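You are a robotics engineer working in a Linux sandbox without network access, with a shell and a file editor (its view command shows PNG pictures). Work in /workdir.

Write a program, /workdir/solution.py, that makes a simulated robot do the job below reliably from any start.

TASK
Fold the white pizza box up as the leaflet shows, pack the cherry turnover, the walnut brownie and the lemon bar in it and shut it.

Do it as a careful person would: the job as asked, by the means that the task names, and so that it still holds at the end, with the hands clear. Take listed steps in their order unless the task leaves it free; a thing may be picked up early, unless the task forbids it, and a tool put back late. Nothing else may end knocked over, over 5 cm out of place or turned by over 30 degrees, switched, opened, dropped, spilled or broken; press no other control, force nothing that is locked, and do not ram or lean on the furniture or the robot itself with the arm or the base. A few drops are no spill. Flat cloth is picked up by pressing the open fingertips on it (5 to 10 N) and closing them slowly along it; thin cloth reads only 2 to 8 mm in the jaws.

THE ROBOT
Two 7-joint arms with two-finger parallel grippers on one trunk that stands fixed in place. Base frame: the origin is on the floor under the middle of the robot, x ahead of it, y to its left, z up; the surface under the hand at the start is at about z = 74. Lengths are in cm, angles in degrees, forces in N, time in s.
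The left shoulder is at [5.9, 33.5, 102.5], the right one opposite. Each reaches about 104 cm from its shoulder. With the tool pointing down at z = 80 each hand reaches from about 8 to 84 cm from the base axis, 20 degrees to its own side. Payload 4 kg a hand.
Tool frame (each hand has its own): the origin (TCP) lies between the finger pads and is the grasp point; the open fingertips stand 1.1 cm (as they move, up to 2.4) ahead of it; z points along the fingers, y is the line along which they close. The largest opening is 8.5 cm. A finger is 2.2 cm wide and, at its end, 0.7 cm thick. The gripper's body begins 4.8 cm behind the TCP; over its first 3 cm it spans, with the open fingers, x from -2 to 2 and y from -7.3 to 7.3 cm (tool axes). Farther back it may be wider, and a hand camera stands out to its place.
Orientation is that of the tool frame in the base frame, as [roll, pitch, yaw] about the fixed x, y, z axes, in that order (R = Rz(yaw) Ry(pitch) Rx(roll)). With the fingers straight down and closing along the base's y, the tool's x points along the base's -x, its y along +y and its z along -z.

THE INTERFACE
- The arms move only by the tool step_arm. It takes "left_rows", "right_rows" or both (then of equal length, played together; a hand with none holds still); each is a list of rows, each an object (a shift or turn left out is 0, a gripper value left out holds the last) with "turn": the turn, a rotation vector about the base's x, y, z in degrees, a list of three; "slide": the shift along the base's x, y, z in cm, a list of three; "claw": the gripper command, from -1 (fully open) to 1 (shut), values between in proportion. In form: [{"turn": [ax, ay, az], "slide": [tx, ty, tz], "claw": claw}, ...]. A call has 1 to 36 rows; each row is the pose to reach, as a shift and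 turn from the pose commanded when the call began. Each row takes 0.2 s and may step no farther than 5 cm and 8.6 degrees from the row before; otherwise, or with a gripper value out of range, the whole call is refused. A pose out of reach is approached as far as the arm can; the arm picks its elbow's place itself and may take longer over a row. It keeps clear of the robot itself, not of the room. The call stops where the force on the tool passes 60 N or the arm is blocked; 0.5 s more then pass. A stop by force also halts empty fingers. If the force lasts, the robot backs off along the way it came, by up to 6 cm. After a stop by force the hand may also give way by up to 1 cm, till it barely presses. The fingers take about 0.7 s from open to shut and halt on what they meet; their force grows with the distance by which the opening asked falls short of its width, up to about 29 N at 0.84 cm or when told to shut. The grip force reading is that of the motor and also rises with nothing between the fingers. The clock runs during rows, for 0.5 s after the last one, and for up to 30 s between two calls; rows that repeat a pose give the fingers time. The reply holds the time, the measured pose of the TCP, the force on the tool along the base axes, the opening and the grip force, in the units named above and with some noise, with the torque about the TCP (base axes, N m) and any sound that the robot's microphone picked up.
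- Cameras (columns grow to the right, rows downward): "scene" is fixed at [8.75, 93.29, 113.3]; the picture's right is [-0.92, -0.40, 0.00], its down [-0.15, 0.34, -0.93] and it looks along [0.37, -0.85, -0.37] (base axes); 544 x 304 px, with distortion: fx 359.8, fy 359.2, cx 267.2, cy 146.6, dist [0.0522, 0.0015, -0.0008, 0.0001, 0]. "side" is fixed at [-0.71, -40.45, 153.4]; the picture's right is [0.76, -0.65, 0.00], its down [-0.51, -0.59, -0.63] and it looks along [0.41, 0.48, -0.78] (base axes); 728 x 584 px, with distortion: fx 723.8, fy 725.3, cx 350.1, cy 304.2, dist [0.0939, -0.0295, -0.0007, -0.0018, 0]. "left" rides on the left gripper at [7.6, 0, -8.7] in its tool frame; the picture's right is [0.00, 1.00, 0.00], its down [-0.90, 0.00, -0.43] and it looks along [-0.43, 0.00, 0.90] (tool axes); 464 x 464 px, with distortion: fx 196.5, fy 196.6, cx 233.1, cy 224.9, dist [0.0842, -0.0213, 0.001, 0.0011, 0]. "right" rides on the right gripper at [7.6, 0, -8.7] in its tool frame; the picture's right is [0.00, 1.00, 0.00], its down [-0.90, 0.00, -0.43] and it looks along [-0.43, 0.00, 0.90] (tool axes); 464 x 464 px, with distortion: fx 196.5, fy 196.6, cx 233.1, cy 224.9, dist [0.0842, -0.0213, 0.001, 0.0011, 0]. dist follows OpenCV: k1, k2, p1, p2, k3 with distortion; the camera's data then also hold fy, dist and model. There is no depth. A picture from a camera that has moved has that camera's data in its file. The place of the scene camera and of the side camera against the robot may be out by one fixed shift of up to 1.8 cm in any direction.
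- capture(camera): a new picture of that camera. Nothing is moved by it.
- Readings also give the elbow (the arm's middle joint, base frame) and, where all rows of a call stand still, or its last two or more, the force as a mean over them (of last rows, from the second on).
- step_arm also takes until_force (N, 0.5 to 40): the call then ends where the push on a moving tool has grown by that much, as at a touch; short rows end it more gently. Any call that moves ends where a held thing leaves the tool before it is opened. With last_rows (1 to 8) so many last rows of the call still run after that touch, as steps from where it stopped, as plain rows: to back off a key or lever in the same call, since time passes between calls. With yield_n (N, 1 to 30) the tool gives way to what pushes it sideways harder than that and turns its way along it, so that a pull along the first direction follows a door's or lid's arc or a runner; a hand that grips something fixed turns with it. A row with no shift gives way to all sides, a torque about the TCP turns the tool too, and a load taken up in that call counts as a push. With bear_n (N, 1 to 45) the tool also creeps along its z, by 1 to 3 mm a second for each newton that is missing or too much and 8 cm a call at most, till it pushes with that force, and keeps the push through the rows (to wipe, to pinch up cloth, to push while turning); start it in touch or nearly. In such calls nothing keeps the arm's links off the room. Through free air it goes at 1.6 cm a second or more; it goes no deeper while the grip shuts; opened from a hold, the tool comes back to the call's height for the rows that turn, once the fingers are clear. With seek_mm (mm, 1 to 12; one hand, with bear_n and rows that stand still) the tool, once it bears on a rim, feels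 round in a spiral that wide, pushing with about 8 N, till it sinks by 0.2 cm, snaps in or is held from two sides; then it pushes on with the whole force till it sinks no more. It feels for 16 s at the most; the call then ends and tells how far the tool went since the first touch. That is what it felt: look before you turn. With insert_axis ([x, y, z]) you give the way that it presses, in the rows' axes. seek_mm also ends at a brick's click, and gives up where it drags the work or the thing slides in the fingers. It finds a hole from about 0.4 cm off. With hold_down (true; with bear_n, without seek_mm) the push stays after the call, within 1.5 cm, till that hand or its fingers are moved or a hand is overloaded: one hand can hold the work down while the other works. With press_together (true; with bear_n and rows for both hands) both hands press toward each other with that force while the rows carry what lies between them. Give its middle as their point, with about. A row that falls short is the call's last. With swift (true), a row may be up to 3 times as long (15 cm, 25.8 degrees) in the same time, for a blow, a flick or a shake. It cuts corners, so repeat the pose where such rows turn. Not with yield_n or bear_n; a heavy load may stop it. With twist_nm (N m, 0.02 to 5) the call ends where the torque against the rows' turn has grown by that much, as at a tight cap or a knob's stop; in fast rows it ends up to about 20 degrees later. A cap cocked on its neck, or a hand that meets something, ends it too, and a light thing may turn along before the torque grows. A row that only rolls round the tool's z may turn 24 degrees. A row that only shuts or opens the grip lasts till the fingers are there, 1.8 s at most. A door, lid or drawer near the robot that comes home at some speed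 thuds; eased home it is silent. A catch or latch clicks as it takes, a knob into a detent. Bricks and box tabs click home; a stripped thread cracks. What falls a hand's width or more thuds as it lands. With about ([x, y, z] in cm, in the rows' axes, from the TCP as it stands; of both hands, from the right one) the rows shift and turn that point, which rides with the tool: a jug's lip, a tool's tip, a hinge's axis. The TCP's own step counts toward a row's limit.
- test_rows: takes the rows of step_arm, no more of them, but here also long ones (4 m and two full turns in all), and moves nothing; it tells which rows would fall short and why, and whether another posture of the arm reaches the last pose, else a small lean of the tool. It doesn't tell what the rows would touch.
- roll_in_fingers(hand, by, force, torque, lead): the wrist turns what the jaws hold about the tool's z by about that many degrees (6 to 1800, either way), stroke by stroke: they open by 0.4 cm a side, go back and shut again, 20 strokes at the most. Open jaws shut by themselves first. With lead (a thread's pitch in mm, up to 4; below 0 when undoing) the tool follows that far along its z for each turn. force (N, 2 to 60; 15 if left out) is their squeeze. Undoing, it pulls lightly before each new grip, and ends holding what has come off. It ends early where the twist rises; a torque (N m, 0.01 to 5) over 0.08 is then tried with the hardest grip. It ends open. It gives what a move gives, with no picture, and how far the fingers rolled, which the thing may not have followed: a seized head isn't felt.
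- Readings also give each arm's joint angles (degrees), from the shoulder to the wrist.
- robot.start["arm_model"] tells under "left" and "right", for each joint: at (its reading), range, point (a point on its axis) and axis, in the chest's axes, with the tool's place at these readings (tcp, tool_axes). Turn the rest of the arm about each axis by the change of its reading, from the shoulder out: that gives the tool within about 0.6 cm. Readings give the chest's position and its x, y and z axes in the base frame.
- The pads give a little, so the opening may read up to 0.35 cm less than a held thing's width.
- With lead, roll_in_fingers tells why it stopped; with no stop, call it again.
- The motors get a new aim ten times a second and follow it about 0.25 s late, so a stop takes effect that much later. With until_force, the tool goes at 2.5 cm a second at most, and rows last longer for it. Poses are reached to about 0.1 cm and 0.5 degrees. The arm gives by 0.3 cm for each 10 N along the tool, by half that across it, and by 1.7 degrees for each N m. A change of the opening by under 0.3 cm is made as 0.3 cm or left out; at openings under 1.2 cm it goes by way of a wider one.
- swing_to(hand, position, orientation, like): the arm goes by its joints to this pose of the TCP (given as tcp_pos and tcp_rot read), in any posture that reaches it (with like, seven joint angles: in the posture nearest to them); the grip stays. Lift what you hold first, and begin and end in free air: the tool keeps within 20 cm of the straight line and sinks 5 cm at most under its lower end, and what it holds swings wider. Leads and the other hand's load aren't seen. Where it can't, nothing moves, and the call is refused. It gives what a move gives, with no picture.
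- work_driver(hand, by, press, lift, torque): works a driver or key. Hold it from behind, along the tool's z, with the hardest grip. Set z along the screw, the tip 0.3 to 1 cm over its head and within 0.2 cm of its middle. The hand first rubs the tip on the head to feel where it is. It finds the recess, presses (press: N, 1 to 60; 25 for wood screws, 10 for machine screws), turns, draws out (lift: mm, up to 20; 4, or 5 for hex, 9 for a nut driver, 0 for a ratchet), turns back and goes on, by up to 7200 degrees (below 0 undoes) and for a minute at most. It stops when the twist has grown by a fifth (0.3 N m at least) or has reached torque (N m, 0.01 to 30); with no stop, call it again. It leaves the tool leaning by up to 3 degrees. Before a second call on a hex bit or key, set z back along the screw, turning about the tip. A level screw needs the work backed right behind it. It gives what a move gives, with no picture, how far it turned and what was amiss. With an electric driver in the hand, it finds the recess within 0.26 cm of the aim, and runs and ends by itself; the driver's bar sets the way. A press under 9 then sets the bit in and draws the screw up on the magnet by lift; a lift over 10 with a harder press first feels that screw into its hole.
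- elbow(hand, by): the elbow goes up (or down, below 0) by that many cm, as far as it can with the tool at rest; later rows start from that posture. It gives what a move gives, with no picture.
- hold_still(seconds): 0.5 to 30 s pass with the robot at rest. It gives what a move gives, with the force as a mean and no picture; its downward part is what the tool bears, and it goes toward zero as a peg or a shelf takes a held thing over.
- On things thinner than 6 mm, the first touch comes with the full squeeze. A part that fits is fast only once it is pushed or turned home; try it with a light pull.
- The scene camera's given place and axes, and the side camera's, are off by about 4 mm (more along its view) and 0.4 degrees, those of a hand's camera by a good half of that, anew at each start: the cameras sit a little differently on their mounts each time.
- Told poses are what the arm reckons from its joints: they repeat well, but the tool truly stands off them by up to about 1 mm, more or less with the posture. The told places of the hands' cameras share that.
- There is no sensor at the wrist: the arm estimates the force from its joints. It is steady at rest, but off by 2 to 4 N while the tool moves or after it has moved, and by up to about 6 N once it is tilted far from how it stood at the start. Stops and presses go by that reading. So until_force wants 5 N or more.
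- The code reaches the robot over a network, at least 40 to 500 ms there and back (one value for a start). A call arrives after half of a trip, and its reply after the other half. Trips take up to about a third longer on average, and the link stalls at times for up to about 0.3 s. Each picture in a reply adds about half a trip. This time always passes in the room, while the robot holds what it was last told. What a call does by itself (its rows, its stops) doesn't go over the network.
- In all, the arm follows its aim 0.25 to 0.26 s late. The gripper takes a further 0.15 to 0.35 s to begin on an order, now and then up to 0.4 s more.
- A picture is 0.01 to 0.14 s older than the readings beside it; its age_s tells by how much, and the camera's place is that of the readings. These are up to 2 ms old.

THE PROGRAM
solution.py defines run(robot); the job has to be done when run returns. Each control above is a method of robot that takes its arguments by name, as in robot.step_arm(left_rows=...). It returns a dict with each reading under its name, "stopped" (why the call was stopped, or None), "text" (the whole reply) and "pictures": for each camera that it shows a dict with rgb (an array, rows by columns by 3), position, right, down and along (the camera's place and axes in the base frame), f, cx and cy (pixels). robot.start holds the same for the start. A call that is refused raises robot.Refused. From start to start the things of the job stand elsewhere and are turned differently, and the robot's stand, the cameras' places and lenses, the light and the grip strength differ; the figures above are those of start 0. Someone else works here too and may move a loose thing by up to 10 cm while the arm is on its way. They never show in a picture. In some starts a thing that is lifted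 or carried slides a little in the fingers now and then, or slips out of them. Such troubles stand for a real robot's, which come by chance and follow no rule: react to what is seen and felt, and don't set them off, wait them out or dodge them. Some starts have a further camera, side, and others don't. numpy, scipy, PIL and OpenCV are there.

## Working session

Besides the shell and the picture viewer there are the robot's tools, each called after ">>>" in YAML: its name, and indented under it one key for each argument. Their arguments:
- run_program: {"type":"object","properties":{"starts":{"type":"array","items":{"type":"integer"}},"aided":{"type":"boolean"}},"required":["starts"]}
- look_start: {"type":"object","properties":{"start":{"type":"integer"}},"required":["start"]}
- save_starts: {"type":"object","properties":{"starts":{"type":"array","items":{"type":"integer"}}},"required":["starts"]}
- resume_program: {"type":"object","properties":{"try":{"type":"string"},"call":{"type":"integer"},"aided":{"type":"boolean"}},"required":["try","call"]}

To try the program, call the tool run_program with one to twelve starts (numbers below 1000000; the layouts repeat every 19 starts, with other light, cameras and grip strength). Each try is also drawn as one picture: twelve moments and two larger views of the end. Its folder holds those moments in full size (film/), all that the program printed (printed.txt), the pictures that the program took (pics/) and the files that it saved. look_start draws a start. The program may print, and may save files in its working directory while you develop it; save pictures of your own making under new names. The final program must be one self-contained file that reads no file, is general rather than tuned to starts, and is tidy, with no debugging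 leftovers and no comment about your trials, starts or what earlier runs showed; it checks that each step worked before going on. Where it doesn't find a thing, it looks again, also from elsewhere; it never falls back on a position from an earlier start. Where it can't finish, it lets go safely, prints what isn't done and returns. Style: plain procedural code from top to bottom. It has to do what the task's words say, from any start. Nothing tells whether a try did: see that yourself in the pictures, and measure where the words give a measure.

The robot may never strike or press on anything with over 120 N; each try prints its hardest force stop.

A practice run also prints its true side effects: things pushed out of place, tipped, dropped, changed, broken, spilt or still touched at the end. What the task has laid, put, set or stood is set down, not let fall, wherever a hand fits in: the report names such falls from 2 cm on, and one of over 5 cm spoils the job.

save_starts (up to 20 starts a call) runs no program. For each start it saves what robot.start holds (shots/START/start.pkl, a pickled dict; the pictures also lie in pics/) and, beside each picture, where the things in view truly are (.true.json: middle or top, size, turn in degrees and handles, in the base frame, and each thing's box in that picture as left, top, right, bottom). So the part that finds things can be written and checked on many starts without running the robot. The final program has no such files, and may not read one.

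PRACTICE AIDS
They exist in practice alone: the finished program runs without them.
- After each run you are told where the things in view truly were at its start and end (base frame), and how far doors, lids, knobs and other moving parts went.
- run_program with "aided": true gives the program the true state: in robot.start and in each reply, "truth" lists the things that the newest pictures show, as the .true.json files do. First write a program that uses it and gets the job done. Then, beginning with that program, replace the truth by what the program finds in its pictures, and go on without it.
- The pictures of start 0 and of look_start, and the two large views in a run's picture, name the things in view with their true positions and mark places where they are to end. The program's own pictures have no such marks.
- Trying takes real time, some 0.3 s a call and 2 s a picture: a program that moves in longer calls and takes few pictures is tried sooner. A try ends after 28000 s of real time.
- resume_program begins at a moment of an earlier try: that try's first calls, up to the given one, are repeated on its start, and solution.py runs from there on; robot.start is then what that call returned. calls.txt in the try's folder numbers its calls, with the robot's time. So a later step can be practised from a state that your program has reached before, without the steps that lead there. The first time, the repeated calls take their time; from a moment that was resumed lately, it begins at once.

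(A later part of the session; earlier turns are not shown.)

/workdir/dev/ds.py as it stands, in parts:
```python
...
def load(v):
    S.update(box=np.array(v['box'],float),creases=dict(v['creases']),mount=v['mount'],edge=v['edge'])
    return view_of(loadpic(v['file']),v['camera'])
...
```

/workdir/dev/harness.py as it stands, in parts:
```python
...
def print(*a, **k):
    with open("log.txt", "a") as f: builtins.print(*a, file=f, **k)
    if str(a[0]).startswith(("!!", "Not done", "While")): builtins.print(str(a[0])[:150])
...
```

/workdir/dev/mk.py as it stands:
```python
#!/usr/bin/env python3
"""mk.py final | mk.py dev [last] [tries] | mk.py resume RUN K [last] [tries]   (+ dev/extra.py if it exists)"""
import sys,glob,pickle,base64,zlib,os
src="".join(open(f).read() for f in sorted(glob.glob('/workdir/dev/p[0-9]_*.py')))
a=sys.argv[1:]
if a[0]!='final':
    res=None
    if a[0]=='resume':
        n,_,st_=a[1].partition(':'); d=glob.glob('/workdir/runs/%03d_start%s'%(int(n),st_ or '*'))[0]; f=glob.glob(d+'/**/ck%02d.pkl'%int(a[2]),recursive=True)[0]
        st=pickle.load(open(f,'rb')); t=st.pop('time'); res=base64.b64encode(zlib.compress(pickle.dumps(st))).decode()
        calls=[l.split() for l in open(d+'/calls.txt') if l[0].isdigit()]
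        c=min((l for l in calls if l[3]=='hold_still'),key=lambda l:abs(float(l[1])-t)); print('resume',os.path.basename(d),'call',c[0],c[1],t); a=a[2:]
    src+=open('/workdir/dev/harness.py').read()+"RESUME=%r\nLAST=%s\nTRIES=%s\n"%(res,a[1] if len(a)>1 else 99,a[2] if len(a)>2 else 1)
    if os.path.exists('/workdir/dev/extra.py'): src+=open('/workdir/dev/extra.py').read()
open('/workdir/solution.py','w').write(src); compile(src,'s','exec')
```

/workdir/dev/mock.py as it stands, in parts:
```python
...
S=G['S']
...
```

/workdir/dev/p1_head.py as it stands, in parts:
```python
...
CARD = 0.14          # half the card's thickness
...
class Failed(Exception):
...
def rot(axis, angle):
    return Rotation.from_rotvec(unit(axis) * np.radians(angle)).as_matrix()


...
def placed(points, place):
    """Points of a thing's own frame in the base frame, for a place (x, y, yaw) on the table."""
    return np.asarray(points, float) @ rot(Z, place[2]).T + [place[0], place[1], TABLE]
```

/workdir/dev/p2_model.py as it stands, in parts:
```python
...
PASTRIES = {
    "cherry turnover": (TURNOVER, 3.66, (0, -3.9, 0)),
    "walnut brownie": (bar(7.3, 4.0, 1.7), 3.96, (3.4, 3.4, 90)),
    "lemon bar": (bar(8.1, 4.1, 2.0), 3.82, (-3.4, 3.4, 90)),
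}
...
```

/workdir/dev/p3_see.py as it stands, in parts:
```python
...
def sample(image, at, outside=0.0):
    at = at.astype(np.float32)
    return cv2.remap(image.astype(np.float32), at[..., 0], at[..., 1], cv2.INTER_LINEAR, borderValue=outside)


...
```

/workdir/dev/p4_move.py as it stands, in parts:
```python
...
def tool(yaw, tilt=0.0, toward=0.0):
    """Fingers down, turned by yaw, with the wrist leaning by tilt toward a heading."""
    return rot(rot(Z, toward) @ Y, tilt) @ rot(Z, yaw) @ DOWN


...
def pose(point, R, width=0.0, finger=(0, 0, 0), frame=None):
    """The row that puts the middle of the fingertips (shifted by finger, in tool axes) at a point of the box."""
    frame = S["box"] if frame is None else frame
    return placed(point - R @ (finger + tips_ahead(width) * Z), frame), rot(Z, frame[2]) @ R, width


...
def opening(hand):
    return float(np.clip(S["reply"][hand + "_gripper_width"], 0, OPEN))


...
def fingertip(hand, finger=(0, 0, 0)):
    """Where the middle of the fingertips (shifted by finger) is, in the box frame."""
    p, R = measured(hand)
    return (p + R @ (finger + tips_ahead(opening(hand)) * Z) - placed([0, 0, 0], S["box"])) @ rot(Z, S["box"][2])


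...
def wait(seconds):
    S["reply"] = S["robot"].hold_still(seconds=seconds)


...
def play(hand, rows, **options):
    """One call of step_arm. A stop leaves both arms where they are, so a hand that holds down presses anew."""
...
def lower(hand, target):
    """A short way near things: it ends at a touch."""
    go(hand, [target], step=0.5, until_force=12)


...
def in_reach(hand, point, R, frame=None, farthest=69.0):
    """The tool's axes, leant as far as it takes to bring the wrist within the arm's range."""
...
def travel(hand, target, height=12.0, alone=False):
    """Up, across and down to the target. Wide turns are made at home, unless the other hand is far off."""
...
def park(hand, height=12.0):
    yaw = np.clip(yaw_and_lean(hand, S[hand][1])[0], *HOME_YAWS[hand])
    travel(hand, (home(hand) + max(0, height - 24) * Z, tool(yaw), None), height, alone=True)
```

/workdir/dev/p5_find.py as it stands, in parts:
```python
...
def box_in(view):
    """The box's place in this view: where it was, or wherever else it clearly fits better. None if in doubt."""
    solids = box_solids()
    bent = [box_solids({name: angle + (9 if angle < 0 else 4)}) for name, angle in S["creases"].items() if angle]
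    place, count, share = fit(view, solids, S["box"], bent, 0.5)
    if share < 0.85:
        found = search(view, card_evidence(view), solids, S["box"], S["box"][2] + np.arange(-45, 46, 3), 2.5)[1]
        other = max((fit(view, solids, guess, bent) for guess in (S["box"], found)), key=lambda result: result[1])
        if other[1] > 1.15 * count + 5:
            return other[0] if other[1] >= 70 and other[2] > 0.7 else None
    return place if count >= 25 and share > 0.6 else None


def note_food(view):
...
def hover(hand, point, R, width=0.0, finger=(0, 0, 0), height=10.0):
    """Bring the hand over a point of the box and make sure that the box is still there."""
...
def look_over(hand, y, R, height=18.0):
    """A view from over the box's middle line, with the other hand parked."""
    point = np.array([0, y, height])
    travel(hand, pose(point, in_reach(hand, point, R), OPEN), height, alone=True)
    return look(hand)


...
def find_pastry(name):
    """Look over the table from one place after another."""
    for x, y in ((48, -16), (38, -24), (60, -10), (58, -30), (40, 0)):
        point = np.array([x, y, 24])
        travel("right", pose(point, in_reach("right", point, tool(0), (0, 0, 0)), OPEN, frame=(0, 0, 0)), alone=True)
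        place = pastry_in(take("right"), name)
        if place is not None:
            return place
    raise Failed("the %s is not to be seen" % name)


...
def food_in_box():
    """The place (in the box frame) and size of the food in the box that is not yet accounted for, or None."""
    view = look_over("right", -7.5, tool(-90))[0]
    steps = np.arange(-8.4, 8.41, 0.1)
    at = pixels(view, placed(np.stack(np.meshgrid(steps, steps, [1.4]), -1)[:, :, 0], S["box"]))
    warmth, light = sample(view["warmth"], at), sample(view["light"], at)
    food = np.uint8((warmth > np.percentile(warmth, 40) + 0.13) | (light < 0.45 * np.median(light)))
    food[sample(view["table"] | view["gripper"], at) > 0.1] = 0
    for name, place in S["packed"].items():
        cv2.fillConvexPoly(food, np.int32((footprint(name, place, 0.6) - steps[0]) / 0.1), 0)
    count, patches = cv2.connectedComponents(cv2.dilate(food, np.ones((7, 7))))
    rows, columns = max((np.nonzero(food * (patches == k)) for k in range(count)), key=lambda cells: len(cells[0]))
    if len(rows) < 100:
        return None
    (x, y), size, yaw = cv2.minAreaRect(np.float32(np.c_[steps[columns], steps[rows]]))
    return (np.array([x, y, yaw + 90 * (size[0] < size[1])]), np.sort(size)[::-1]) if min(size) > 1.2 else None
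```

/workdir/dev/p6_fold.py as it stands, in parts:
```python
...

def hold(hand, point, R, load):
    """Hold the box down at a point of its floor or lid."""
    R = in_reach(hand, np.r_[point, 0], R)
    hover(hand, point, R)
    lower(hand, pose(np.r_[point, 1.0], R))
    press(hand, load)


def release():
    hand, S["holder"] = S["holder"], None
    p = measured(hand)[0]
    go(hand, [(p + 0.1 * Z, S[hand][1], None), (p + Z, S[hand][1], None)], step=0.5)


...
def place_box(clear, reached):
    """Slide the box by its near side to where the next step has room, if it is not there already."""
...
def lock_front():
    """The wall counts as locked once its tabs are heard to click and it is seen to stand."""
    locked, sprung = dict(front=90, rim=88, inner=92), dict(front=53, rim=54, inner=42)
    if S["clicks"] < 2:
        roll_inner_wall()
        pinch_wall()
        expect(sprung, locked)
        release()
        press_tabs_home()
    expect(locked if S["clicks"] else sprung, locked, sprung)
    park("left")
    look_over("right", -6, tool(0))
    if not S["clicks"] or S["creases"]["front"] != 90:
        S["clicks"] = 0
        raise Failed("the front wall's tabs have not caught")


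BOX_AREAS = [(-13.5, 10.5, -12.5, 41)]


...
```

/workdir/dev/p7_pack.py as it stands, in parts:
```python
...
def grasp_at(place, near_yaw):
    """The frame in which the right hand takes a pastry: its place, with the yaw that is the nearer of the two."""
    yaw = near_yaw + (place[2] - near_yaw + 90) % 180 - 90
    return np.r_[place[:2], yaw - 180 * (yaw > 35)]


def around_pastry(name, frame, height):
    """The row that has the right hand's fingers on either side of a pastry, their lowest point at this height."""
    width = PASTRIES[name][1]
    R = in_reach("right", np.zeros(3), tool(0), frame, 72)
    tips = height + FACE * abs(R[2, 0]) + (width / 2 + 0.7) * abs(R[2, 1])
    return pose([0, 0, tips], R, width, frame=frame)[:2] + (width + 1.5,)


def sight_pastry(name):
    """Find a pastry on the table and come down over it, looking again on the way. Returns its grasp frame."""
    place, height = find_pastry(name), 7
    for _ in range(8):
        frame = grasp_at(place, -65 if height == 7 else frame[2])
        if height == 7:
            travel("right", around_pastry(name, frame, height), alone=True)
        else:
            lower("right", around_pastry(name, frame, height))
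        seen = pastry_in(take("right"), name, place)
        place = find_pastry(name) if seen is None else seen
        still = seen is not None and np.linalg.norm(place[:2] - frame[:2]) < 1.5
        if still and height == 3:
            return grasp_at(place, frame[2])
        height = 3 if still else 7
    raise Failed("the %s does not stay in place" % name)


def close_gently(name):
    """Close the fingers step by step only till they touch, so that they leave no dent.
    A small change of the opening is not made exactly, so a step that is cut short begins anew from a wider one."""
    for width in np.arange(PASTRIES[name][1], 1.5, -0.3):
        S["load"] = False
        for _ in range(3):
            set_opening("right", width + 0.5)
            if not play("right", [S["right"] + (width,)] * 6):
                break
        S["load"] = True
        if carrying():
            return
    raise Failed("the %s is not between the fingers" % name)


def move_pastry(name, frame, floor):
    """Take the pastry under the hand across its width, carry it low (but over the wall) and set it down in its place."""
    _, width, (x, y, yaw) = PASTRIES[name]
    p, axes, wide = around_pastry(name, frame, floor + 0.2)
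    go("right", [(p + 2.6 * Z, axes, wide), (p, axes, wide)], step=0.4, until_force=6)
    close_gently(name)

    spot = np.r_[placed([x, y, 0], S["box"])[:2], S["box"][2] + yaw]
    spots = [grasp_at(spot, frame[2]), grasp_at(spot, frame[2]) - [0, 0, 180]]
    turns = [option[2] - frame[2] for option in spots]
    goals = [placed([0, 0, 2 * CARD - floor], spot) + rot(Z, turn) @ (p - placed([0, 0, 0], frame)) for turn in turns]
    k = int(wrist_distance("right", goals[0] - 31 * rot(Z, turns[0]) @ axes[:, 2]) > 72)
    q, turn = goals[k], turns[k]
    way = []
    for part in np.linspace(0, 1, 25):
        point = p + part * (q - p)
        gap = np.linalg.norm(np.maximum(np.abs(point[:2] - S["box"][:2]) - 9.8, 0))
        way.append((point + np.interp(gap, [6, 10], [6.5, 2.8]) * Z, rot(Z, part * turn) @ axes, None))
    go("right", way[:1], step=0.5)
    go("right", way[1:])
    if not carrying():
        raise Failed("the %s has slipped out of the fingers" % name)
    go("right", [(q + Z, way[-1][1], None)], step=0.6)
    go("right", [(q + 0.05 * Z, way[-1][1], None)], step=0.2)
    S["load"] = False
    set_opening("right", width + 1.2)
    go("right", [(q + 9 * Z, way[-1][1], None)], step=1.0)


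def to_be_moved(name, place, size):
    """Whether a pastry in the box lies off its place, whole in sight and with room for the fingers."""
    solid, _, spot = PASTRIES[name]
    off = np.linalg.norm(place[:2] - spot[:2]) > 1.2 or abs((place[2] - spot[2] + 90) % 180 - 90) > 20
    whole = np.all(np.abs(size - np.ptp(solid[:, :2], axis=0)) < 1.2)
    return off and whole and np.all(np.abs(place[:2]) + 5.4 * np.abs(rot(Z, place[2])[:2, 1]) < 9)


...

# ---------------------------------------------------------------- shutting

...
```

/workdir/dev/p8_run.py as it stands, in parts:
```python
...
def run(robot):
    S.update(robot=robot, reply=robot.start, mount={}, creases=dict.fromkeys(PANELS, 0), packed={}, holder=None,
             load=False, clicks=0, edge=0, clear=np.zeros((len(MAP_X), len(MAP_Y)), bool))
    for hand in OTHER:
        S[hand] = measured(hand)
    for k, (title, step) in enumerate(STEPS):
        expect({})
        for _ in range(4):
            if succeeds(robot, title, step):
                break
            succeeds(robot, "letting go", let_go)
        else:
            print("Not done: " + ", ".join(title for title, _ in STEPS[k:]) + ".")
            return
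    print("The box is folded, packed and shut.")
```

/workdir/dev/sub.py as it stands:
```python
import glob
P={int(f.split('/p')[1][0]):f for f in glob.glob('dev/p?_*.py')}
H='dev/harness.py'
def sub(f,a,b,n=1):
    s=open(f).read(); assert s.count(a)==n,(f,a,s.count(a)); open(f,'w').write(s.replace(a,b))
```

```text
truly, at the start (base frame, cm): white pizza box middle [41.2, 18.2, 74.1], turned 3.0 degrees; cherry turnover middle [46.7, -14.7, 75.0], turned 89.0 degrees; white pizza box inside top [41.1, 18.4, 74.3], turned 3.0 degrees; walnut brownie middle [56.2, -25.7, 74.9], turned 160.0 degrees; lemon bar middle [59.6, -14.1, 75.0], turned 112.0 degrees; white pizza box right side middle [52.7, 18.9, 74.1], turned to 0.0 degrees (shut 90.0, open 0.0); white pizza box right back ear middle [52.0, 30.9, 74.1], turned to 0.0 degrees (shut 90.0, open 0.0); white pizza box back wall middle [40.5, 30.3, 74.1], turned to -0.0 degrees (shut 90.0, open 0.0); white pizza box right front ear middle [53.4, 6.6, 74.1], turned to -0.0 degrees (shut 90.0, open 0.0); white pizza box front wall middle [41.8, 6.1, 74.1], turned to -0.0 degrees (shut 90.0, open 0.0); box leaflet middle [76.8, 27.9, 87.3], turned -86.0 degrees; white pizza box wall top middle [42.0, 3.4, 74.1], turned to -0.0 degrees (shut 90.0, open 0.0); white pizza box left side middle [29.6, 17.5, 74.1], turned to 0.0 degrees (shut 90.0, open 0.0); white pizza box right lid wing middle [50.4, 42.7, 74.1], turned to 0.0 degrees (shut 90.0, open 0.0); white pizza box inner wall middle [42.2, 0.7, 74.1], turned to 0.0 degrees (shut 90.0, open 0.0); white pizza box left back ear middle [28.9, 29.6, 74.1], turned to 0.0 degrees (shut 90.0, open 0.0)
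truly, at the end (base frame, cm): white pizza box middle [47.3, 7.7, 74.1], turned 1.0 degrees; cherry turnover middle [47.5, 3.7, 75.3], turned 1.0 degrees; white pizza box inside top [47.3, 7.9, 74.3], turned 1.0 degrees; walnut brownie middle [50.7, 11.2, 75.2], turned 91.0 degrees; lemon bar middle [43.9, 11.2, 75.3], turned 91.0 degrees; white pizza box wall top middle [47.4, -1.6, 78.9], turned to 90.7 degrees (shut 90.0, open 0.0); white pizza box lid middle [47.3, 8.4, 79.0], turned to 91.6 degrees (shut 90.0, open 0.0); white pizza box lid flap middle [47.4, -0.8, 77.2], turned to 88.1 degrees (shut 90.0, open 0.0); white pizza box inner wall middle [47.4, -1.3, 76.6], turned to 88.4 degrees (shut 90.0, open 0.0); white pizza box front wall middle [47.4, -2.0, 76.6], turned to 89.4 degrees (shut 90.0, open 0.0); white pizza box right lid wing middle [56.1, 8.1, 77.2], turned to 88.3 degrees (shut 90.0, open 0.0); white pizza box left lid wing middle [38.6, 7.9, 77.2], turned to 88.4 degrees (shut 90.0, open 0.0); white pizza box right side middle [56.5, 7.8, 76.6], turned to 89.9 degrees (shut 90.0, open 0.0); white pizza box left side middle [38.2, 7.6, 76.6], turned to 89.8 degrees (shut 90.0, open 0.0); white pizza box back wall middle [47.2, 17.5, 76.6], turned to 87.9 degrees (shut 90.0, open 0.0); white pizza box right back ear middle [53.7, 16.9, 76.6], turned to 94.2 degrees (shut 90.0, open 0.0)
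truly, parts that move: white pizza box right side turns from 90 (shut) to 0 (open) degrees: 0 at the start, 0 to 156.9 on the way, 89.9 at the end; white pizza box right back ear turns from 90 (shut) to 0 (open) degrees: 0 at the start, -66.2 to 163.6 on the way, 94.2 at the end; white pizza box back wall turns from 90 (shut) to 0 (open) degrees: -0 at the start, -0.6 to 90.6 on the way, 87.9 at the end; white pizza box right front ear turns from 90 (shut) to 0 (open) degrees: -0 at the start, -66.2 to 142.5 on the way, 89.6 at the end; white pizza box front wall turns from 90 (shut) to 0 (open) degrees: -0 at the start, -0 to 90.7 on the way, 89.4 at the end; white pizza box wall top turns from 90 (shut) to 0 (open) degrees: -0 at the start, -0 to 97.5 on the way, 90.7 at the end; white pizza box left side turns from 90 (shut) to 0 (open) degrees: 0 at the start, 0 to 151.5 on the way, 89.8 at the end; white pizza box right lid wing turns from 90 (shut) to 0 (open) degrees: 0 at the start, 0 to 147.8 on the way, 88.3 at the end

start 130: the program ran to its end; ended at 1266 s after 450 calls; force stops 0; side effects: none; picture: runs/044_start130/film.png
truly, at the start (base frame, cm): white pizza box middle [44.9, 13.5, 74.1], turned 0.0 degrees; cherry turnover middle [43.9, -27.5, 75.0], turned 160.0 degrees; white pizza box inside top [44.9, 13.7, 74.3], turned 0.0 degrees; walnut brownie middle [62.3, -9.3, 74.9], turned 40.0 degrees; lemon bar middle [64.5, -24.0, 75.0], turned -130.0 degrees; white pizza box back wall middle [44.9, 25.6, 74.1], turned to -0.0 degrees (shut 90.0, open 0.0); white pizza box right back ear middle [56.4, 25.6, 74.1], turned to 0.0 degrees (shut 90.0, open 0.0); white pizza box right side middle [56.5, 13.6, 74.1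], turned to 0.0 degrees (shut 90.0, open 0.0); white pizza box lid middle [44.8, 37.2, 74.1], turned to 0.0 degrees (shut 90.0, open 0.0); white pizza box left back ear middle [33.3, 25.5, 74.1], turned to 0.0 degrees (shut 90.0, open 0.0); white pizza box right lid wing middle [55.4, 37.6, 74.1], turned to 0.0 degrees (shut 90.0, open 0.0); white pizza box left side middle [33.4, 13.5, 74.1], turned to 0.0 degrees (shut 90.0, open 0.0); white pizza box front wall middle [45.0, 1.5, 74.1], turned to -0.0 degrees (shut 90.0, open 0.0); white pizza box right front ear middle [56.6, 1.4, 74.1], turned to -0.0 degrees (shut 90.0, open 0.0); white pizza box wall top middle [45.0, -1.3, 74.1], turned to -0.0 degrees (shut 90.0, open 0.0); white pizza box inner wall middle [45.1, -4.0, 74.1], turned to 0.0 degrees (shut 90.0, open 0.0)
truly, at the end (base frame, cm): white pizza box middle [45.9, 8.1, 74.1], turned 1.0 degrees; cherry turnover middle [46.1, 4.1, 75.3], turned -178.0 degrees; white pizza box inside top [45.9, 8.3, 74.3], turned 1.0 degrees; walnut brownie middle [49.2, 11.4, 75.2], turned 92.0 degrees; lemon bar middle [42.3, 11.5, 75.3], turned -89.0 degrees; white pizza box wall top middle [46.1, -1.3, 79.0], turned to 90.4 degrees (shut 90.0, open 0.0); white pizza box lid middle [45.9, 8.6, 78.6], turned to 91.7 degrees (shut 90.0, open 0.0); white pizza box inner wall middle [46.1, -0.9, 76.6], turned to 88.7 degrees (shut 90.0, open 0.0); white pizza box front wall middle [46.1, -1.6, 76.6], turned to 89.4 degrees (shut 90.0, open 0.0); white pizza box lid flap middle [46.1, -0.5, 76.3], turned to 88.6 degrees (shut 90.0, open 0.0); white pizza box left lid wing middle [37.1, 8.1, 76.7], turned to 87.9 degrees (shut 90.0, open 0.0); white pizza box right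 lid wing middle [54.6, 8.5, 76.7], turned to 87.8 degrees (shut 90.0, open 0.0); white pizza box left side middle [36.7, 7.9, 76.6], turned to 90.2 degrees (shut 90.0, open 0.0); white pizza box right side middle [55.1, 8.3, 76.6], turned to 89.5 degrees (shut 90.0, open 0.0); white pizza box back wall middle [45.7, 17.7, 76.6], turned to 90.4 degrees (shut 90.0, open 0.0); white pizza box left back ear middle [39.2, 17.0, 76.5], turned to 95.6 degrees (shut 90.0, open 0.0)
truly, parts that move: white pizza box back wall turns from 90 (shut) to 0 (open) degrees: -0 at the start, -0.3 to 90.6 on the way, 90.4 at the end; white pizza box right back ear turns from 90 (shut) to 0 (open) degrees: 0 at the start, -27.9 to 157.7 on the way, 93.1 at the end; white pizza box right side turns from 90 (shut) to 0 (open) degrees: 0 at the start, 0 to 146.7 on the way, 89.5 at the end; white pizza box lid turns from 90 (shut) to 0 (open) degrees: 0 at the start, -0.7 to 91.7 on the way, 91.7 at the end; white pizza box left back ear turns from 90 (shut) to 0 (open) degrees: 0 at the start, -51.8 to 161.1 on the way, 95.6 at the end; white pizza box right lid wing turns from 90 (shut) to 0 (open) degrees: 0 at the start, 0 to 146.2 on the way, 87.8 at the end; white pizza box left side turns from 90 (shut) to 0 (open) degrees: 0 at the start, 0 to 152.6 on the way, 90.2 at the end; white pizza box front wall turns from 90 (shut) to 0 (open) degrees: -0 at the start, -0 to 90.8 on the way, 89.4 at the end
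```

```bash
cd /workdir
f(){ sed -n "/== $2 /,/== $(($2+1)) /p" runs/044_start$1/log.txt | grep -v 'look r\|place \| see ' | sed 's/the commanded pose.*//; s/FW=.*WT=[0-9]*//' | cut -c1-190; }; f 112 10; f 116 12; f 117 12; echo; sed -n '/== 6 /,/== 7 /p' runs/044_start124/log.txt | cut -c1-200; for d in runs/043_* runs/044_*; do echo -n "${d#runs/} $(grep -A12 '== 6 ' $d/log.txt | grep -o 'WT=[0-9]*' | head -1) $(tail -1 $d/log.txt | grep -o 'WT=[0-9]*'); "; done
```

```text
== 10 packing the cherry turnover t=923.7
   inside None [('c', [40.6, -6.7, 75.0], 170.0, 0), ('w', [53.3, -17.8, 74.9], -118.0, 0), ('l', [65.7, -7.3, 75.0], 7.0, 0)]
   grip reads 3.80 4.8 N True
   >> t=980 STOP stopped in row 8 (right hand): the held thing left the tool; 
   grip reads 3.64 0.1 N False
!! While packing the cherry turnover: the pastry has slipped out of the fingers. t=984 ['<lambda>', 'pack', 'move_pastry', 'go']
   peek t=984 [45.8, 12.2, 74.1] 1.0  []
   grip reads 3.64 0.1 N False
   inside None [('c', [41.8, -4.4, 75.0], 172.0, 0), ('w', [53.3, -17.8, 74.9], -118.0, 0), ('l', [65.7, -7.3, 75.0], 7.0, 0)]
   grip reads 3.80 4.0 N True
   >> t=1052 STOP stopped in row 8 (right hand): the held thing left the tool; 
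   grip reads 3.64 0.0 N False
!! While packing the cherry turnover: the pastry has slipped out of the fingers. t=1056 ['<lambda>', 'pack', 'move_pastry', 'go']
   peek t=1056 [45.9, 13.2, 74.2] 1.0  []
   grip reads 3.64 0.0 N False
   inside None [('c', [41.8, -4.6, 75.0], 173.0, 0), ('w', [53.3, -17.8, 74.9], -118.0, 0), ('l', [65.7, -7.3, 75.0], 7.0, 0)]
   grip reads 3.80 4.2 N True
   grip reads 3.80 4.1 N True
   inside (array([-0.08, -3.79,  1.02]), array([9.01, 3.85])) [('c', [45.8, 9.2, 75.3], -178.0, 0), ('w', [53.3, -17.8, 74.9], -118.0, 0), ('l', [65.7, -7.3, 75.0], 7.0, 0)]
== 11 packing the walnut brownie t=1126.2
== 12 packing the lemon bar t=1026.6
   inside None [('l', [56.2, -2.3, 75.0], 88.0, 0)]
   grip reads 3.99 3.3 N True
   >> t=1058 STOP stopped in row 13 (right hand): the held thing left the tool; 
   grip reads 3.80 0.0 N False
!! While packing the lemon bar: the pastry has slipped out of the fingers. t=1061 ['<lambda>', 'pack', 'move_pastry', 'go']
   peek t=1061 [44.8, 20.6, 74.1] -1.0  [('c', [44.8, 16.6, 75.3], 0), ('w', [48.2, 23.9, 75.2], 0)]
   grip reads 3.80 0.0 N False
   inside (array([-0.  ,  7.45,  0.  ]), array([16.8,  1.9])) [('l', [50.4, 6.3, 75.0], 88.0, 0)]
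   inside None [('l', [50.4, 6.3, 75.0], 88.0, 0)]
   peek t=1087 [44.8, 20.6, 74.1] -1.0  [('c', [44.8, 16.6, 75.3], 0), ('w', [48.2, 23.9, 75.2], 0)]
   inside None [('l', [50.4, 6.3, 75.0], 88.0, 0)]
   grip reads 3.95 4.6 N True
   grip reads 3.95 3.6 N True
   inside (array([-3.4,  3.2, 90. ]), array([8.2, 4.2])) [('l', [39.6, 24.1, 75.3], 90.0, 0)]
== 13 shutting the lid t=1169.1
== 12 packing the lemon bar t=945.8
   inside None [('l', [55.2, -12.8, 75.0], -123.0, 0)]
   >> t=971 STOP stopped in row 6 (right hand): the held thing left the tool; 
   grip reads 3.92 6.4 N True
   >> t=979 STOP stopped in row 7 (right hand): the held thing left the tool; 
   grip reads 3.67 0.2 N False
!! While packing the lemon bar: the pastry has slipped out of the fingers. t=983 ['<lambda>', 'pack', 'move_pastry', 'go']
   peek t=983 [47.0, 8.1, 74.1] 0.0  [('c', [47.1, 4.2, 75.3], 0), ('w', [50.4, 11.5, 75.2], 0)]
   grip reads 3.67 0.1 N False
   inside None [('l', [52.6, -7.4, 75.0], -115.0, 0)]
   grip reads 3.96 3.9 N True
   grip reads 3.96 4.1 N True
   inside (array([-3.54,  3.6 , 91.25]), array([8.27, 4.24])) [('l', [43.4, 14.6, 75.3], -90.0, 0)]
== 13 shutting the lid t=1065.4

== 6 locking the front wall t=502.9
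   press l [-1.2 -5.3 36.4] [ 0.82 -0.41  2.83] [ 6.88 -9.21  5.43]
   >> t=549 heard: click, click
   look r t=564 [52.8  19.43  0.35] err [0.1  0.03 0.35] moved 0.6 139/0.97 FW=89 IW=96 LBE=94 LFE=90 LS=89 RBE=94 RFE=90 RS=89 WT=83
== 7 folding the far wing t=566.0
043_start100 WT=89 WT=87; 043_start101 WT=86 WT=82; 043_start102 WT=90 WT=87; 043_start103 WT=95 WT=92; 043_start104 WT=93 WT=91; 043_start105 WT=92 WT=89; 043_start106 WT=93 WT=91; 043_start107 WT=93 WT=91; 043_start108 WT=93 WT=90; 043_start109 WT=93 WT=91; 043_start110 WT=93 WT=91; 043_start111 WT=95 WT=91; 044_start112 WT=90 WT=88; 044_start113 WT=93 WT=91; 044_start114 WT=92 WT=89; 044_start115 WT=92 WT=90; 044_start116 WT=89 WT=88; 044_start117 WT=94 WT=92; 044_start118 WT=93 WT=91; 044_start124 WT=83 WT=79; 044_start129 WT=93 WT=91; 044_start130 WT=93 WT=90; 
```

```bash
cd /workdir; for d in runs/041_* runs/043_* runs/044_*; do echo "${d#runs/} $(sed -n '/== 6 /,/== 7 /p' $d/log.txt | grep 'press l' | tail -1 | awk -F'[][]' '{split($2,a," "); split($6,b," "); print a[3], b[3]}') $(grep -A12 '== 6 ' $d/log.txt | grep -o 'WT=[0-9]*' | head -1)"; done | sort -k4 | head -14; awk '$2>1075 && $2<1088 && $4=="capture"' runs/044_start116/calls.txt; grep -n 'look r t=10[78]' runs/044_start116/log.txt | cut -c1-90
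```

```text
044_start124 36.4 5.43 WT=83
041_start26 45. 5.33 WT=86
043_start101 40.6 5.33 WT=86
041_start2 50.4 5.29 WT=88
041_start36 48.4 5.27 WT=88
043_start100 47.4 5.36 WT=89
044_start116 46.7 5.31 WT=89
041_start14 39. 5.22 WT=90
041_start29 48.3 5.33 WT=90
043_start102 43.7 5.27 WT=90
044_start112 49.8 5.3 WT=90
043_start105 49.2 5.27 WT=92
044_start114 44.3 5.26 WT=92
044_start115 44.5 5.25 WT=92
430 1083.6 s capture
433 1087.2 s capture
434 1087.7 s capture
102:   look r t=1083 [44.9  20.61 -1.39] err [ 0.1   0.01 -0.39] moved 4.1 0/0.00,51/0.41,
104:   look r t=1087 [44.87 20.55 -1.32] err [ 0.07 -0.05 -0.32] moved 0.1 108/0.89 FW=89 
```

```bash
cd /workdir; sed -n '96,106p' runs/044_start116/log.txt | cut -c1-220; awk '$2>1055 && $2<1088' runs/044_start116/calls.txt | tr '\n' ';'; ls runs/044_start116/pics | grep -E '^4(1|2|3)[0-9].*png'; python3 - <<'EOF'
import glob,cv2,numpy as np
fs=sorted(f for f in glob.glob('/workdir/runs/044_start116/pics/4[23]*_right.png'))[:3]
print(fs)
cv2.imwrite('/tmp/m.png',np.hstack([cv2.resize(cv2.imread(f),(380,380)) for f in fs]))
EOF
```

```text
   grip reads 3.99 3.3 N True
   >> t=1058 STOP stopped in row 13 (right hand): the held thing left the tool; the commanded pose is now the measured one L [-0.6, -1.1, -1.3] R [-1.5, -0.4, -0.3]
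   grip reads 3.80 0.0 N False
!! While packing the lemon bar: the pastry has slipped out of the fingers. t=1061 ['<lambda>', 'pack', 'move_pastry', 'go']
   peek t=1061 [44.8, 20.6, 74.1] -1.0 FW=89 IW=90 LBE=94 LFE=90 LS=90 LF=82 RBE=95 RFE=90 RS=90 WT=89 [('c', [44.8, 16.6, 75.3], 0), ('w', [48.2, 23.9, 75.2], 0)]
   grip reads 3.80 0.0 N False
   look r t=1083 [44.9  20.61 -1.39] err [ 0.1   0.01 -0.39] moved 4.1 0/0.00,51/0.41,75/0.91 FW=89 IW=90 LBE=94 LFE=90 LLW=89 LS=90 LF=82 RBE=95 RFE=90 RS=90 WT=89
   inside (array([-0.  ,  7.45,  0.  ]), array([16.8,  1.9])) [('l', [50.4, 6.3, 75.0], 88.0, 0)]
   look r t=1087 [44.87 20.55 -1.32] err [ 0.07 -0.05 -0.32] moved 0.1 108/0.89 FW=89 IW=90 LBE=94 LFE=90 LS=90 LF=82 RBE=95 RFE=90 RS=90 WT=89
   inside None [('l', [50.4, 6.3, 75.0], 88.0, 0)]
!! While packing the lemon bar: the lemon bar is not in its place in the box. t=1087 ['<lambda>', 'pack']
412 1055.1 s step_arm;413 1058.2 s step_arm;414 1059.4 s hold_still;415 1060.6 s hold_still;416 1061.8 s hold_still;417 1062.2 s capture;418 1063.6 s hold_still;419 1064.8 s hold_still;420 1066.1 s hold_still;421 1067.6 s step_arm;422 1069.6 s step_arm;423 1071.7 s step_arm;424 1073.4 s step_arm;425 1074.8 s step_arm;426 1077.9 s step_arm;427 1079.2 s step_arm;428 1082.1 s step_arm;429 1083.3 s hold_still;430 1083.6 s capture;431 1085.7 s step_arm;432 1087.0 s hold_still;433 1087.2 s capture;434 1087.7 s capture;417_right.png
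422_right.png
425_right.png
429_right.png
432_right.png
['/workdir/runs/044_start116/pics/422_right.png', '/workdir/runs/044_start116/pics/425_right.png', '/workdir/runs/044_start116/pics/429_right.png']
```

View /tmp/m.png

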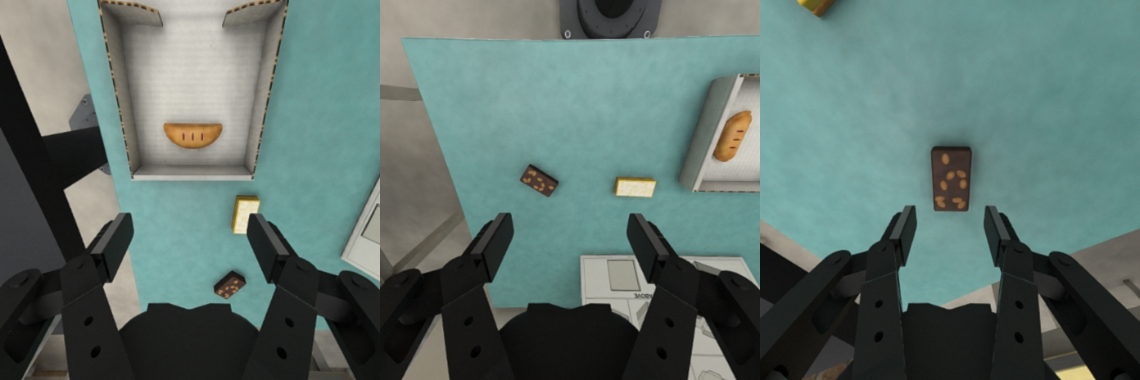

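```bash
cd /workdir; sed -n '88,95p' runs/044_start116/log.txt | cut -c1-130; python3 - <<'EOF'
import glob,cv2,numpy as np,pickle
d='/workdir/runs/044_start116/'
fs=sorted(glob.glob(d+'pics/*_right.png')+glob.glob(d+'pics/*_left.png'),key=lambda f:f.split('/')[-1])
fs=[f for f in fs if not f.split('/')[-1].startswith('000')]
vs=sorted(glob.glob(d+'view*.pkl')); print(len(fs),len(vs))
sel=[]
for f,v in zip(fs,vs):
    p=pickle.load(open(v,'rb')); n=int(f.split('/')[-1][:3])
    if n>440 and n<495: print(n,np.round(p['box'],1),p['truth'].get('white pizza box',{}).get('centre'),p['truth'].get('lemon bar',{}).get('centre')); sel.append(f)
pickle.dump(sel,open('/tmp/sel.pkl','wb'))
EOF
```

```text
   inside (array([ 3.36,  3.41, 88.88]), array([7.46, 4.05])) [('w', [49.3, 20.2, 75.2], -91.0, 0), ('l', [56.2, -2.3, 75.0], 88.0
== 12 packing the lemon bar t=1026.6
   look r t=1030 [45.99 16.71 -0.62] err [ 0.09 -0.09 -0.62] moved 0.1 123/1.00 FW=89 IW=90 LBE=94 LFE=90 LS=90 LF=82 RBE=95 RFE=9
   inside None [('l', [56.2, -2.3, 75.0], 88.0, 0)]
   place None edge 31.5
   see lemon bar [56.26 -2.36 87.08] true ([56.2, -2.3, 75.0], 88.0, 0) ['43/0.98', '44/1.00']
   see lemon bar [56.25 -2.46 87.06] true ([56.2, -2.3, 75.0], 88.0, 0) ['40/0.91', '42/0.95']
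   see lemon bar [56.24 -2.52 87.26] true ([56.2, -2.3, 75.0], 88.0, 0) ['38/0.86', '40/0.91']
75 75
444 [46.  16.8 -0.6] [45.9, 16.8, 74.1] [56.2, -2.3, 75.0]
449 [46.  16.8 -0.6] [45.9, 16.8, 74.1] [56.2, -2.3, 75.0]
452 [46.  16.7 -0.6] [45.9, 16.8, 74.1] [56.2, -2.3, 75.0]
455 [46.  16.7 -0.6] [45.9, 16.8, 74.1] [56.2, -2.3, 75.0]
459 [46.  16.7 -0.6] [45.9, 16.8, 74.1] [56.2, -2.3, 75.0]
481 [46.  16.7 -0.6] [44.8, 20.6, 74.1] [50.4, 6.3, 75.0]
484 [44.9 20.6 -1.4] [44.8, 20.6, 74.1] [50.4, 6.3, 75.0]
```

```bash
cd /workdir; python3 - <<'EOF'
import cv2,numpy as np
d='/workdir/runs/044_start116/pics/'
cv2.imwrite('/tmp/m.png',np.hstack([cv2.imread(d+f)[:330] for f in ('481_right.png','484_right.png')]))
EOF
```

```text
(no output)
```

View /tmp/m.png

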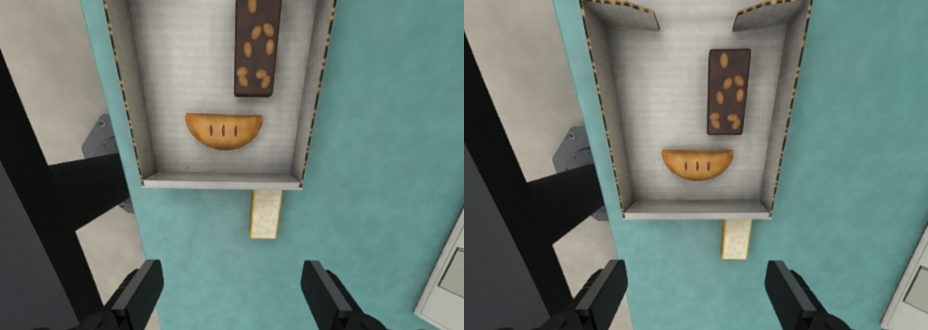

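```bash
cd /workdir; cat > /tmp/e.py <<'EOF'
exec(open('/workdir/dev/sub.py').read())
# seeing food in the box
sub(P[5], '''    view = look_over("right", -7.5, tool(-90))[0]
    steps''', '''    for _ in range(3):
        view, moved = look_over("right", -7.5, tool(-90))
        if moved < 1.5:
            break
    steps''')
sub(P[5], '''food[sample(view["table"] | view["gripper"], at) > 0.1] = 0''', '''food[sample(view["table"] | view["gripper"], at, 1.0) > 0.1] = 0''')
sub(P[5], '''    """Look over the table from one place after another."""''', '''    """Look over the table from one place after another. Returns the pastry's place, or None."""''')
sub(P[5], '''            return place
    raise Failed("the %s is not to be seen" % name)
''', '''            return place
    return None
''')
sub(P[7], '''    for _ in range(8):
        frame = grasp_at(place, -65''', '''    for _ in range(8):
        if place is None:
            raise Failed("the %s is not to be seen" % name)
        frame = grasp_at(place, -65''')
sub(P[7], '''np.interp(gap, [6, 10], [6.5, 2.8])''', '''np.interp(gap, [6, 10], [7.4, 2.8])''')
s=open(P[7]).read()
a=s.index('def to_be_moved'); b=s.index('# ---------------------------------------------------------------- shutting')
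s=s[:a]+'''def can_be_taken(name, place, size):
    """Whether a pastry in the box is whole in sight and has room for the fingers."""
    whole = np.all(np.abs(size - np.ptp(PASTRIES[name][0][:, :2], axis=0)) < 1.2)
    return whole and np.all(np.abs(place[:2]) + 5.4 * np.abs(rot(Z, place[2])[:2, 1]) < 9)


def off_its_place(name, place):
    spot = PASTRIES[name][2]
    return np.linalg.norm(place[:2] - spot[:2]) > 1.2 or abs((place[2] - spot[2] + 90) % 180 - 90) > 20


def pack(name):
    """Bring a pastry into the box, or put it straight if it has come to lie there, and see that it is in."""
    park("left")
    inside = food_in_box()
    if inside is not None and can_be_taken(name, *inside):
        x, y, yaw = inside[0]
        frame = grasp_at(np.r_[placed([x, y, 0], S["box"])[:2], S["box"][2] + yaw], -65)
        travel("right", around_pastry(name, frame, 7), alone=True)
        move_pastry(name, frame, 2 * CARD)
    elif inside is None or find_pastry(name) is not None:
        place_box(BOX_AREAS + [(-14, 14, -15, 0)], [("right", (3.4, 3.4))])
        move_pastry(name, sight_pastry(name), 0)
    inside = food_in_box()
    if inside is None or off_its_place(name, inside[0]) and can_be_taken(name, *inside):
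        raise Failed("the %s is not in its place in the box" % name)
    S["packed"][name] = inside[0]


'''+s[b:]
open(P[7],'w').write(s)
sub(P[8], 'for _ in range(4):', 'for _ in range(6):')
# flatten the rim
sub(P[6], '''def hold(hand, point, R, load):
    """Hold the box down at a point of its floor or lid."""
    R = in_reach(hand, np.r_[point, 0], R)
    hover(hand, point, R)
    lower(hand, pose(np.r_[point, 1.0], R))''', '''def hold(hand, point, R, load, level=0.0):
    """Hold the box down at a point of its floor or lid, or of a part at a higher level."""
    R = in_reach(hand, np.r_[point, level], R)
    hover(hand, point, R, height=level + 10)
    lower(hand, pose(np.r_[point, level + 1], R))''')
sub(P[6], '''    """The wall counts as locked once its tabs are heard to click and it is seen to stand."""''',
 '''    """The wall counts as locked once its tabs are heard to click and it is seen to stand. Its top is then pressed flat."""''')
sub(P[6], '''        raise Failed("the front wall's tabs have not caught")
''', '''        raise Failed("the front wall's tabs have not caught")
    park("right")
    hold("left", (-4, -9.25), tool(270), 52, level=5.1)
    release()
''')
EOF
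python3 /tmp/e.py; python3 dev/mk.py dev 99 6; OMP_NUM_THREADS=1 python3 dev/mock.py 2>&1 | tail -2;  python3 dev/mk.py resume 44:124 6 99 6
```

```text
   peek t=1073 None None  []
mock ended: t=1073 calls=433 real=11
resume 044_start124 call 187 502.9 502.9
```

>>> resume_program:
  try: "044_start124"
  call: 187
  aided: true

```text
start 124: the program ran to its end; ended at 1301 s after 298 calls; force stops 0; side effects: none; picture: runs/045_start124/film.png
truly, at the start (base frame, cm): white pizza box middle [48.9, 23.5, 74.1], turned 20.0 degrees; cherry turnover middle [55.4, -8.6, 75.0], turned 44.0 degrees; white pizza box inside top [48.8, 23.7, 74.3], turned 20.0 degrees; walnut brownie middle [39.4, -4.1, 74.9], turned 51.0 degrees; lemon bar middle [67.2, -7.5, 75.0], turned 76.0 degrees; white pizza box back wall middle [44.8, 34.9, 74.1], turned to -0.0 degrees (shut 90.0, open 0.0); white pizza box left side middle [38.0, 19.6, 74.1], turned to 0.0 degrees (shut 90.0, open 0.0); white pizza box right side middle [59.8, 27.4, 74.1], turned to 0.0 degrees (shut 90.0, open 0.0); white pizza box front wall middle [52.9, 12.2, 74.1], turned to -0.0 degrees (shut 90.0, open 0.0); white pizza box left back ear middle [34.0, 31.0, 74.1], turned to 0.0 degrees (shut 90.0, open 0.0); white pizza box right back ear middle [55.7, 38.7, 74.1], turned to 0.0 degrees (shut 90.0, open 0.0); white pizza box wall top middle [53.8, 9.6, 74.1], turned to -0.0 degrees (shut 90.0, open 0.0); white pizza box left front ear middle [42.1, 8.1, 74.1], turned to -0.0 degrees (shut 90.0, open 0.0); white pizza box right front ear middle [63.9, 15.9, 74.1], turned to -0.0 degrees (shut 90.0, open 0.0); white pizza box inner wall middle [54.7, 7.0, 74.1], turned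 to 0.0 degrees (shut 90.0, open 0.0); white pizza box lid middle [40.9, 45.8, 74.1], turned to 0.0 degrees (shut 90.0, open 0.0)
truly, at the end (base frame, cm): white pizza box middle [46.0, 8.0, 74.1], turned 0.0 degrees; cherry turnover middle [45.9, 4.0, 75.3], turned 0.0 degrees; white pizza box inside top [46.0, 8.2, 74.3], turned 0.0 degrees; walnut brownie middle [49.4, 11.5, 75.2], turned 90.0 degrees; lemon bar middle [42.6, 11.5, 75.3], turned 90.0 degrees; white pizza box wall top middle [46.0, -1.3, 79.0], turned to 87.0 degrees (shut 90.0, open 0.0); white pizza box lid middle [46.0, 8.6, 78.6], turned to 92.3 degrees (shut 90.0, open 0.0); white pizza box inner wall middle [46.0, -0.9, 76.6], turned to 92.2 degrees (shut 90.0, open 0.0); white pizza box front wall middle [46.0, -1.6, 76.6], turned to 89.4 degrees (shut 90.0, open 0.0); white pizza box lid flap middle [46.0, -0.6, 76.3], turned to 87.9 degrees (shut 90.0, open 0.0); white pizza box left lid wing middle [37.2, 8.3, 76.7], turned to 87.8 degrees (shut 90.0, open 0.0); white pizza box right lid wing middle [54.8, 8.3, 76.7], turned to 87.8 degrees (shut 90.0, open 0.0); white pizza box left side middle [36.8, 8.0, 76.6], turned to 89.7 degrees (shut 90.0, open 0.0); white pizza box right side middle [55.2, 8.1, 76.6], turned to 89.6 degrees (shut 90.0, open 0.0); white pizza box back wall middle [46.0, 17.7, 76.6], turned to 89.8 degrees (shut 90.0, open 0.0); white pizza box right back ear middle [52.5, 17.2, 76.6], turned to 94.0 degrees (shut 90.0, open 0.0)
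truly, parts that move: white pizza box back wall turns from 90 (shut) to 0 (open) degrees: -0 at the start, -0.5 to 90.6 on the way, 89.8 at the end; white pizza box left side turns from 90 (shut) to 0 (open) degrees: 0 at the start, 0 to 146.6 on the way, 89.7 at the end; white pizza box right side turns from 90 (shut) to 0 (open) degrees: 0 at the start, 0 to 147.8 on the way, 89.6 at the end; white pizza box front wall turns from 90 (shut) to 0 (open) degrees: -0 at the start, -0 to 91.7 on the way, 89.4 at the end; white pizza box left back ear turns from 90 (shut) to 0 (open) degrees: 0 at the start, -27.9 to 159.7 on the way, 93.7 at the end; white pizza box right back ear turns from 90 (shut) to 0 (open) degrees: 0 at the start, -32.9 to 158.3 on the way, 94 at the end; white pizza box wall top turns from 90 (shut) to 0 (open) degrees: -0 at the start, -0 to 91.4 on the way, 87 at the end; white pizza box left front ear turns from 90 (shut) to 0 (open) degrees: -0 at the start, -27.9 to 138.2 on the way, 89.6 at the end
```

```bash
cd /workdir; sed -n '/== 6 /,/== 7 /p' runs/045_start124/log.txt | cut -c1-200; grep -c '!!' runs/045_start124/log.txt; cat dev/mock.py | head -30
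```

```text
== 6 locking the front wall t=504.1
   press l [ 0.5  0.  36. ] [ 0.94 -0.34  2.81] [ 6.94 -9.19  5.38]
   >> t=548 heard: click, click
   look r t=562 [52.76 19.39  0.28] err [ 0.06 -0.01  0.28] moved 0.6 141/0.98 FW=89 IW=93 LBE=94 LFE=90 LS=89 RBE=94 RFE=90 RS=89 WT=86
   look l t=574 [52.68 19.31  0.24] err [-0.02 -0.09  0.24] moved 0.1 89/1.00 FW=89 IW=93 LBE=94 LFE=90 LS=89 RBE=94 RFE=90 RS=89 WT=86
   press l [ 0.5 -0.8 45.9] [ 0.89 -0.52  2.82] [-4.25 -9.11  5.  ]
== 7 folding the far wing t=589.6
0
"""Kinematic smoke test of solution.py: catches code errors only."""
import os,sys,tempfile,time,numpy as np,cv2
from scipy.spatial.transform import Rotation
G={'__name__':'sol'}; exec(compile(open('/workdir/solution.py').read(),'solution.py','exec'),G); os.chdir(tempfile.mkdtemp())
S=G['S']
def callers(): 
    f=sys._getframe(); out=[]
    while f: out.append(f.f_code.co_name); f=f.f_back
    return out
class Robot:
    class Refused(Exception): pass
    def __init__(s):
        s.t=0; s.p={'left':np.array([50,20,102.]),'right':np.array([49,-23,100.])}; s.R={h:np.diag([-1.,1,-1]) for h in s.p}; s.w={h:8.5 for h in s.p}
        s.food={'cherry turnover':[45,-20,30],'walnut brownie':[60,-22,100],'lemon bar':[36,-28,60]}; s.held=None; s.calls=0
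        S.update(box=np.array([47,13,8.]),creases=dict.fromkeys(G['PANELS'],0),mount={}); s.box=S['box'].copy()
        s.start=s.reply(); s.start['pictures']={c:s.pic(c) for c in ('left','right','scene')}
    def reply(s,text=''):
        r={'time_s':s.t,'stopped':None,'text':text}; s.calls+=1; c=callers()
        for h in s.p:
            tip=s.p[h][2]+2.4*s.R[h][2,2]
            r.update({h+'_tcp_pos':s.p[h].tolist(),h+'_tcp_rot':Rotation.from_matrix(s.R[h]).as_euler('xyz',degrees=True).tolist(),h+'_force':[0,0,(15*max(0,(79.6 if 'press_tabs_home' in c else 74.3)-tip)) if 'press' in c else 0],
                      h+'_gripper_width':max(s.w[h],0.28),h+'_finger_force':2.0*(s.held is not None),h+'_joint angles':[0]*7,h+'_wrist_torque':[0,0,0]})
        return r
    def pic(s,c):
        if c=='scene': pos=np.array([8.75,93.29,113.3]); A=np.array([[-.92,-.4,0],[-.15,.34,-.93],[.37,-.85,-.37]])
        else: pos=s.p[c]+s.R[c]@[7.6,0,-8.7]; A=np.array([[0,1,0],[-.902,0,-.432],[-.432,0,.902]])@s.R[c].T
        u,v=np.meshgrid(np.arange(464),np.arange(464)); d=np.stack([(u-232)/196.5,(v-232)/196.5,u*0+1],-1)@A
        x=pos[0]+d[...,0]*(74-pos[2])/np.minimum(d[...,2],-1e-3); im=np.where(((x>26)&(x<95))[...,None],[110,170,165],[120,118,115]).astype(np.uint8)
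        def paint(P,col):
            q=(P-pos)@A.T
```

```bash
cd /workdir; cat > dev/extra.py <<'EOF'
DROPS = {"cherry turnover": 21, "walnut brownie": 19, "lemon bar": 24}
_go = go
def go(hand, way, *a, **k):
    name = list(PASTRIES)[min(len(S["packed"]), 2)]
    if S["load"] and len(way) == 24 and name in DROPS:
        n = DROPS.pop(name); _go(hand, way[:n]); w = opening("right")
        play("right", [S["right"] + (w + 0.8,)] * 4); print("   test drop", name, fingertip("right")); wait(1)
        raise Failed("test drop")
    return _go(hand, way, *a, **k)
EOF
python3 dev/mk.py resume 45:124 10 99 6; rm dev/extra.py
```

```text
resume 045_start124 call 327 902.2 902.2
```

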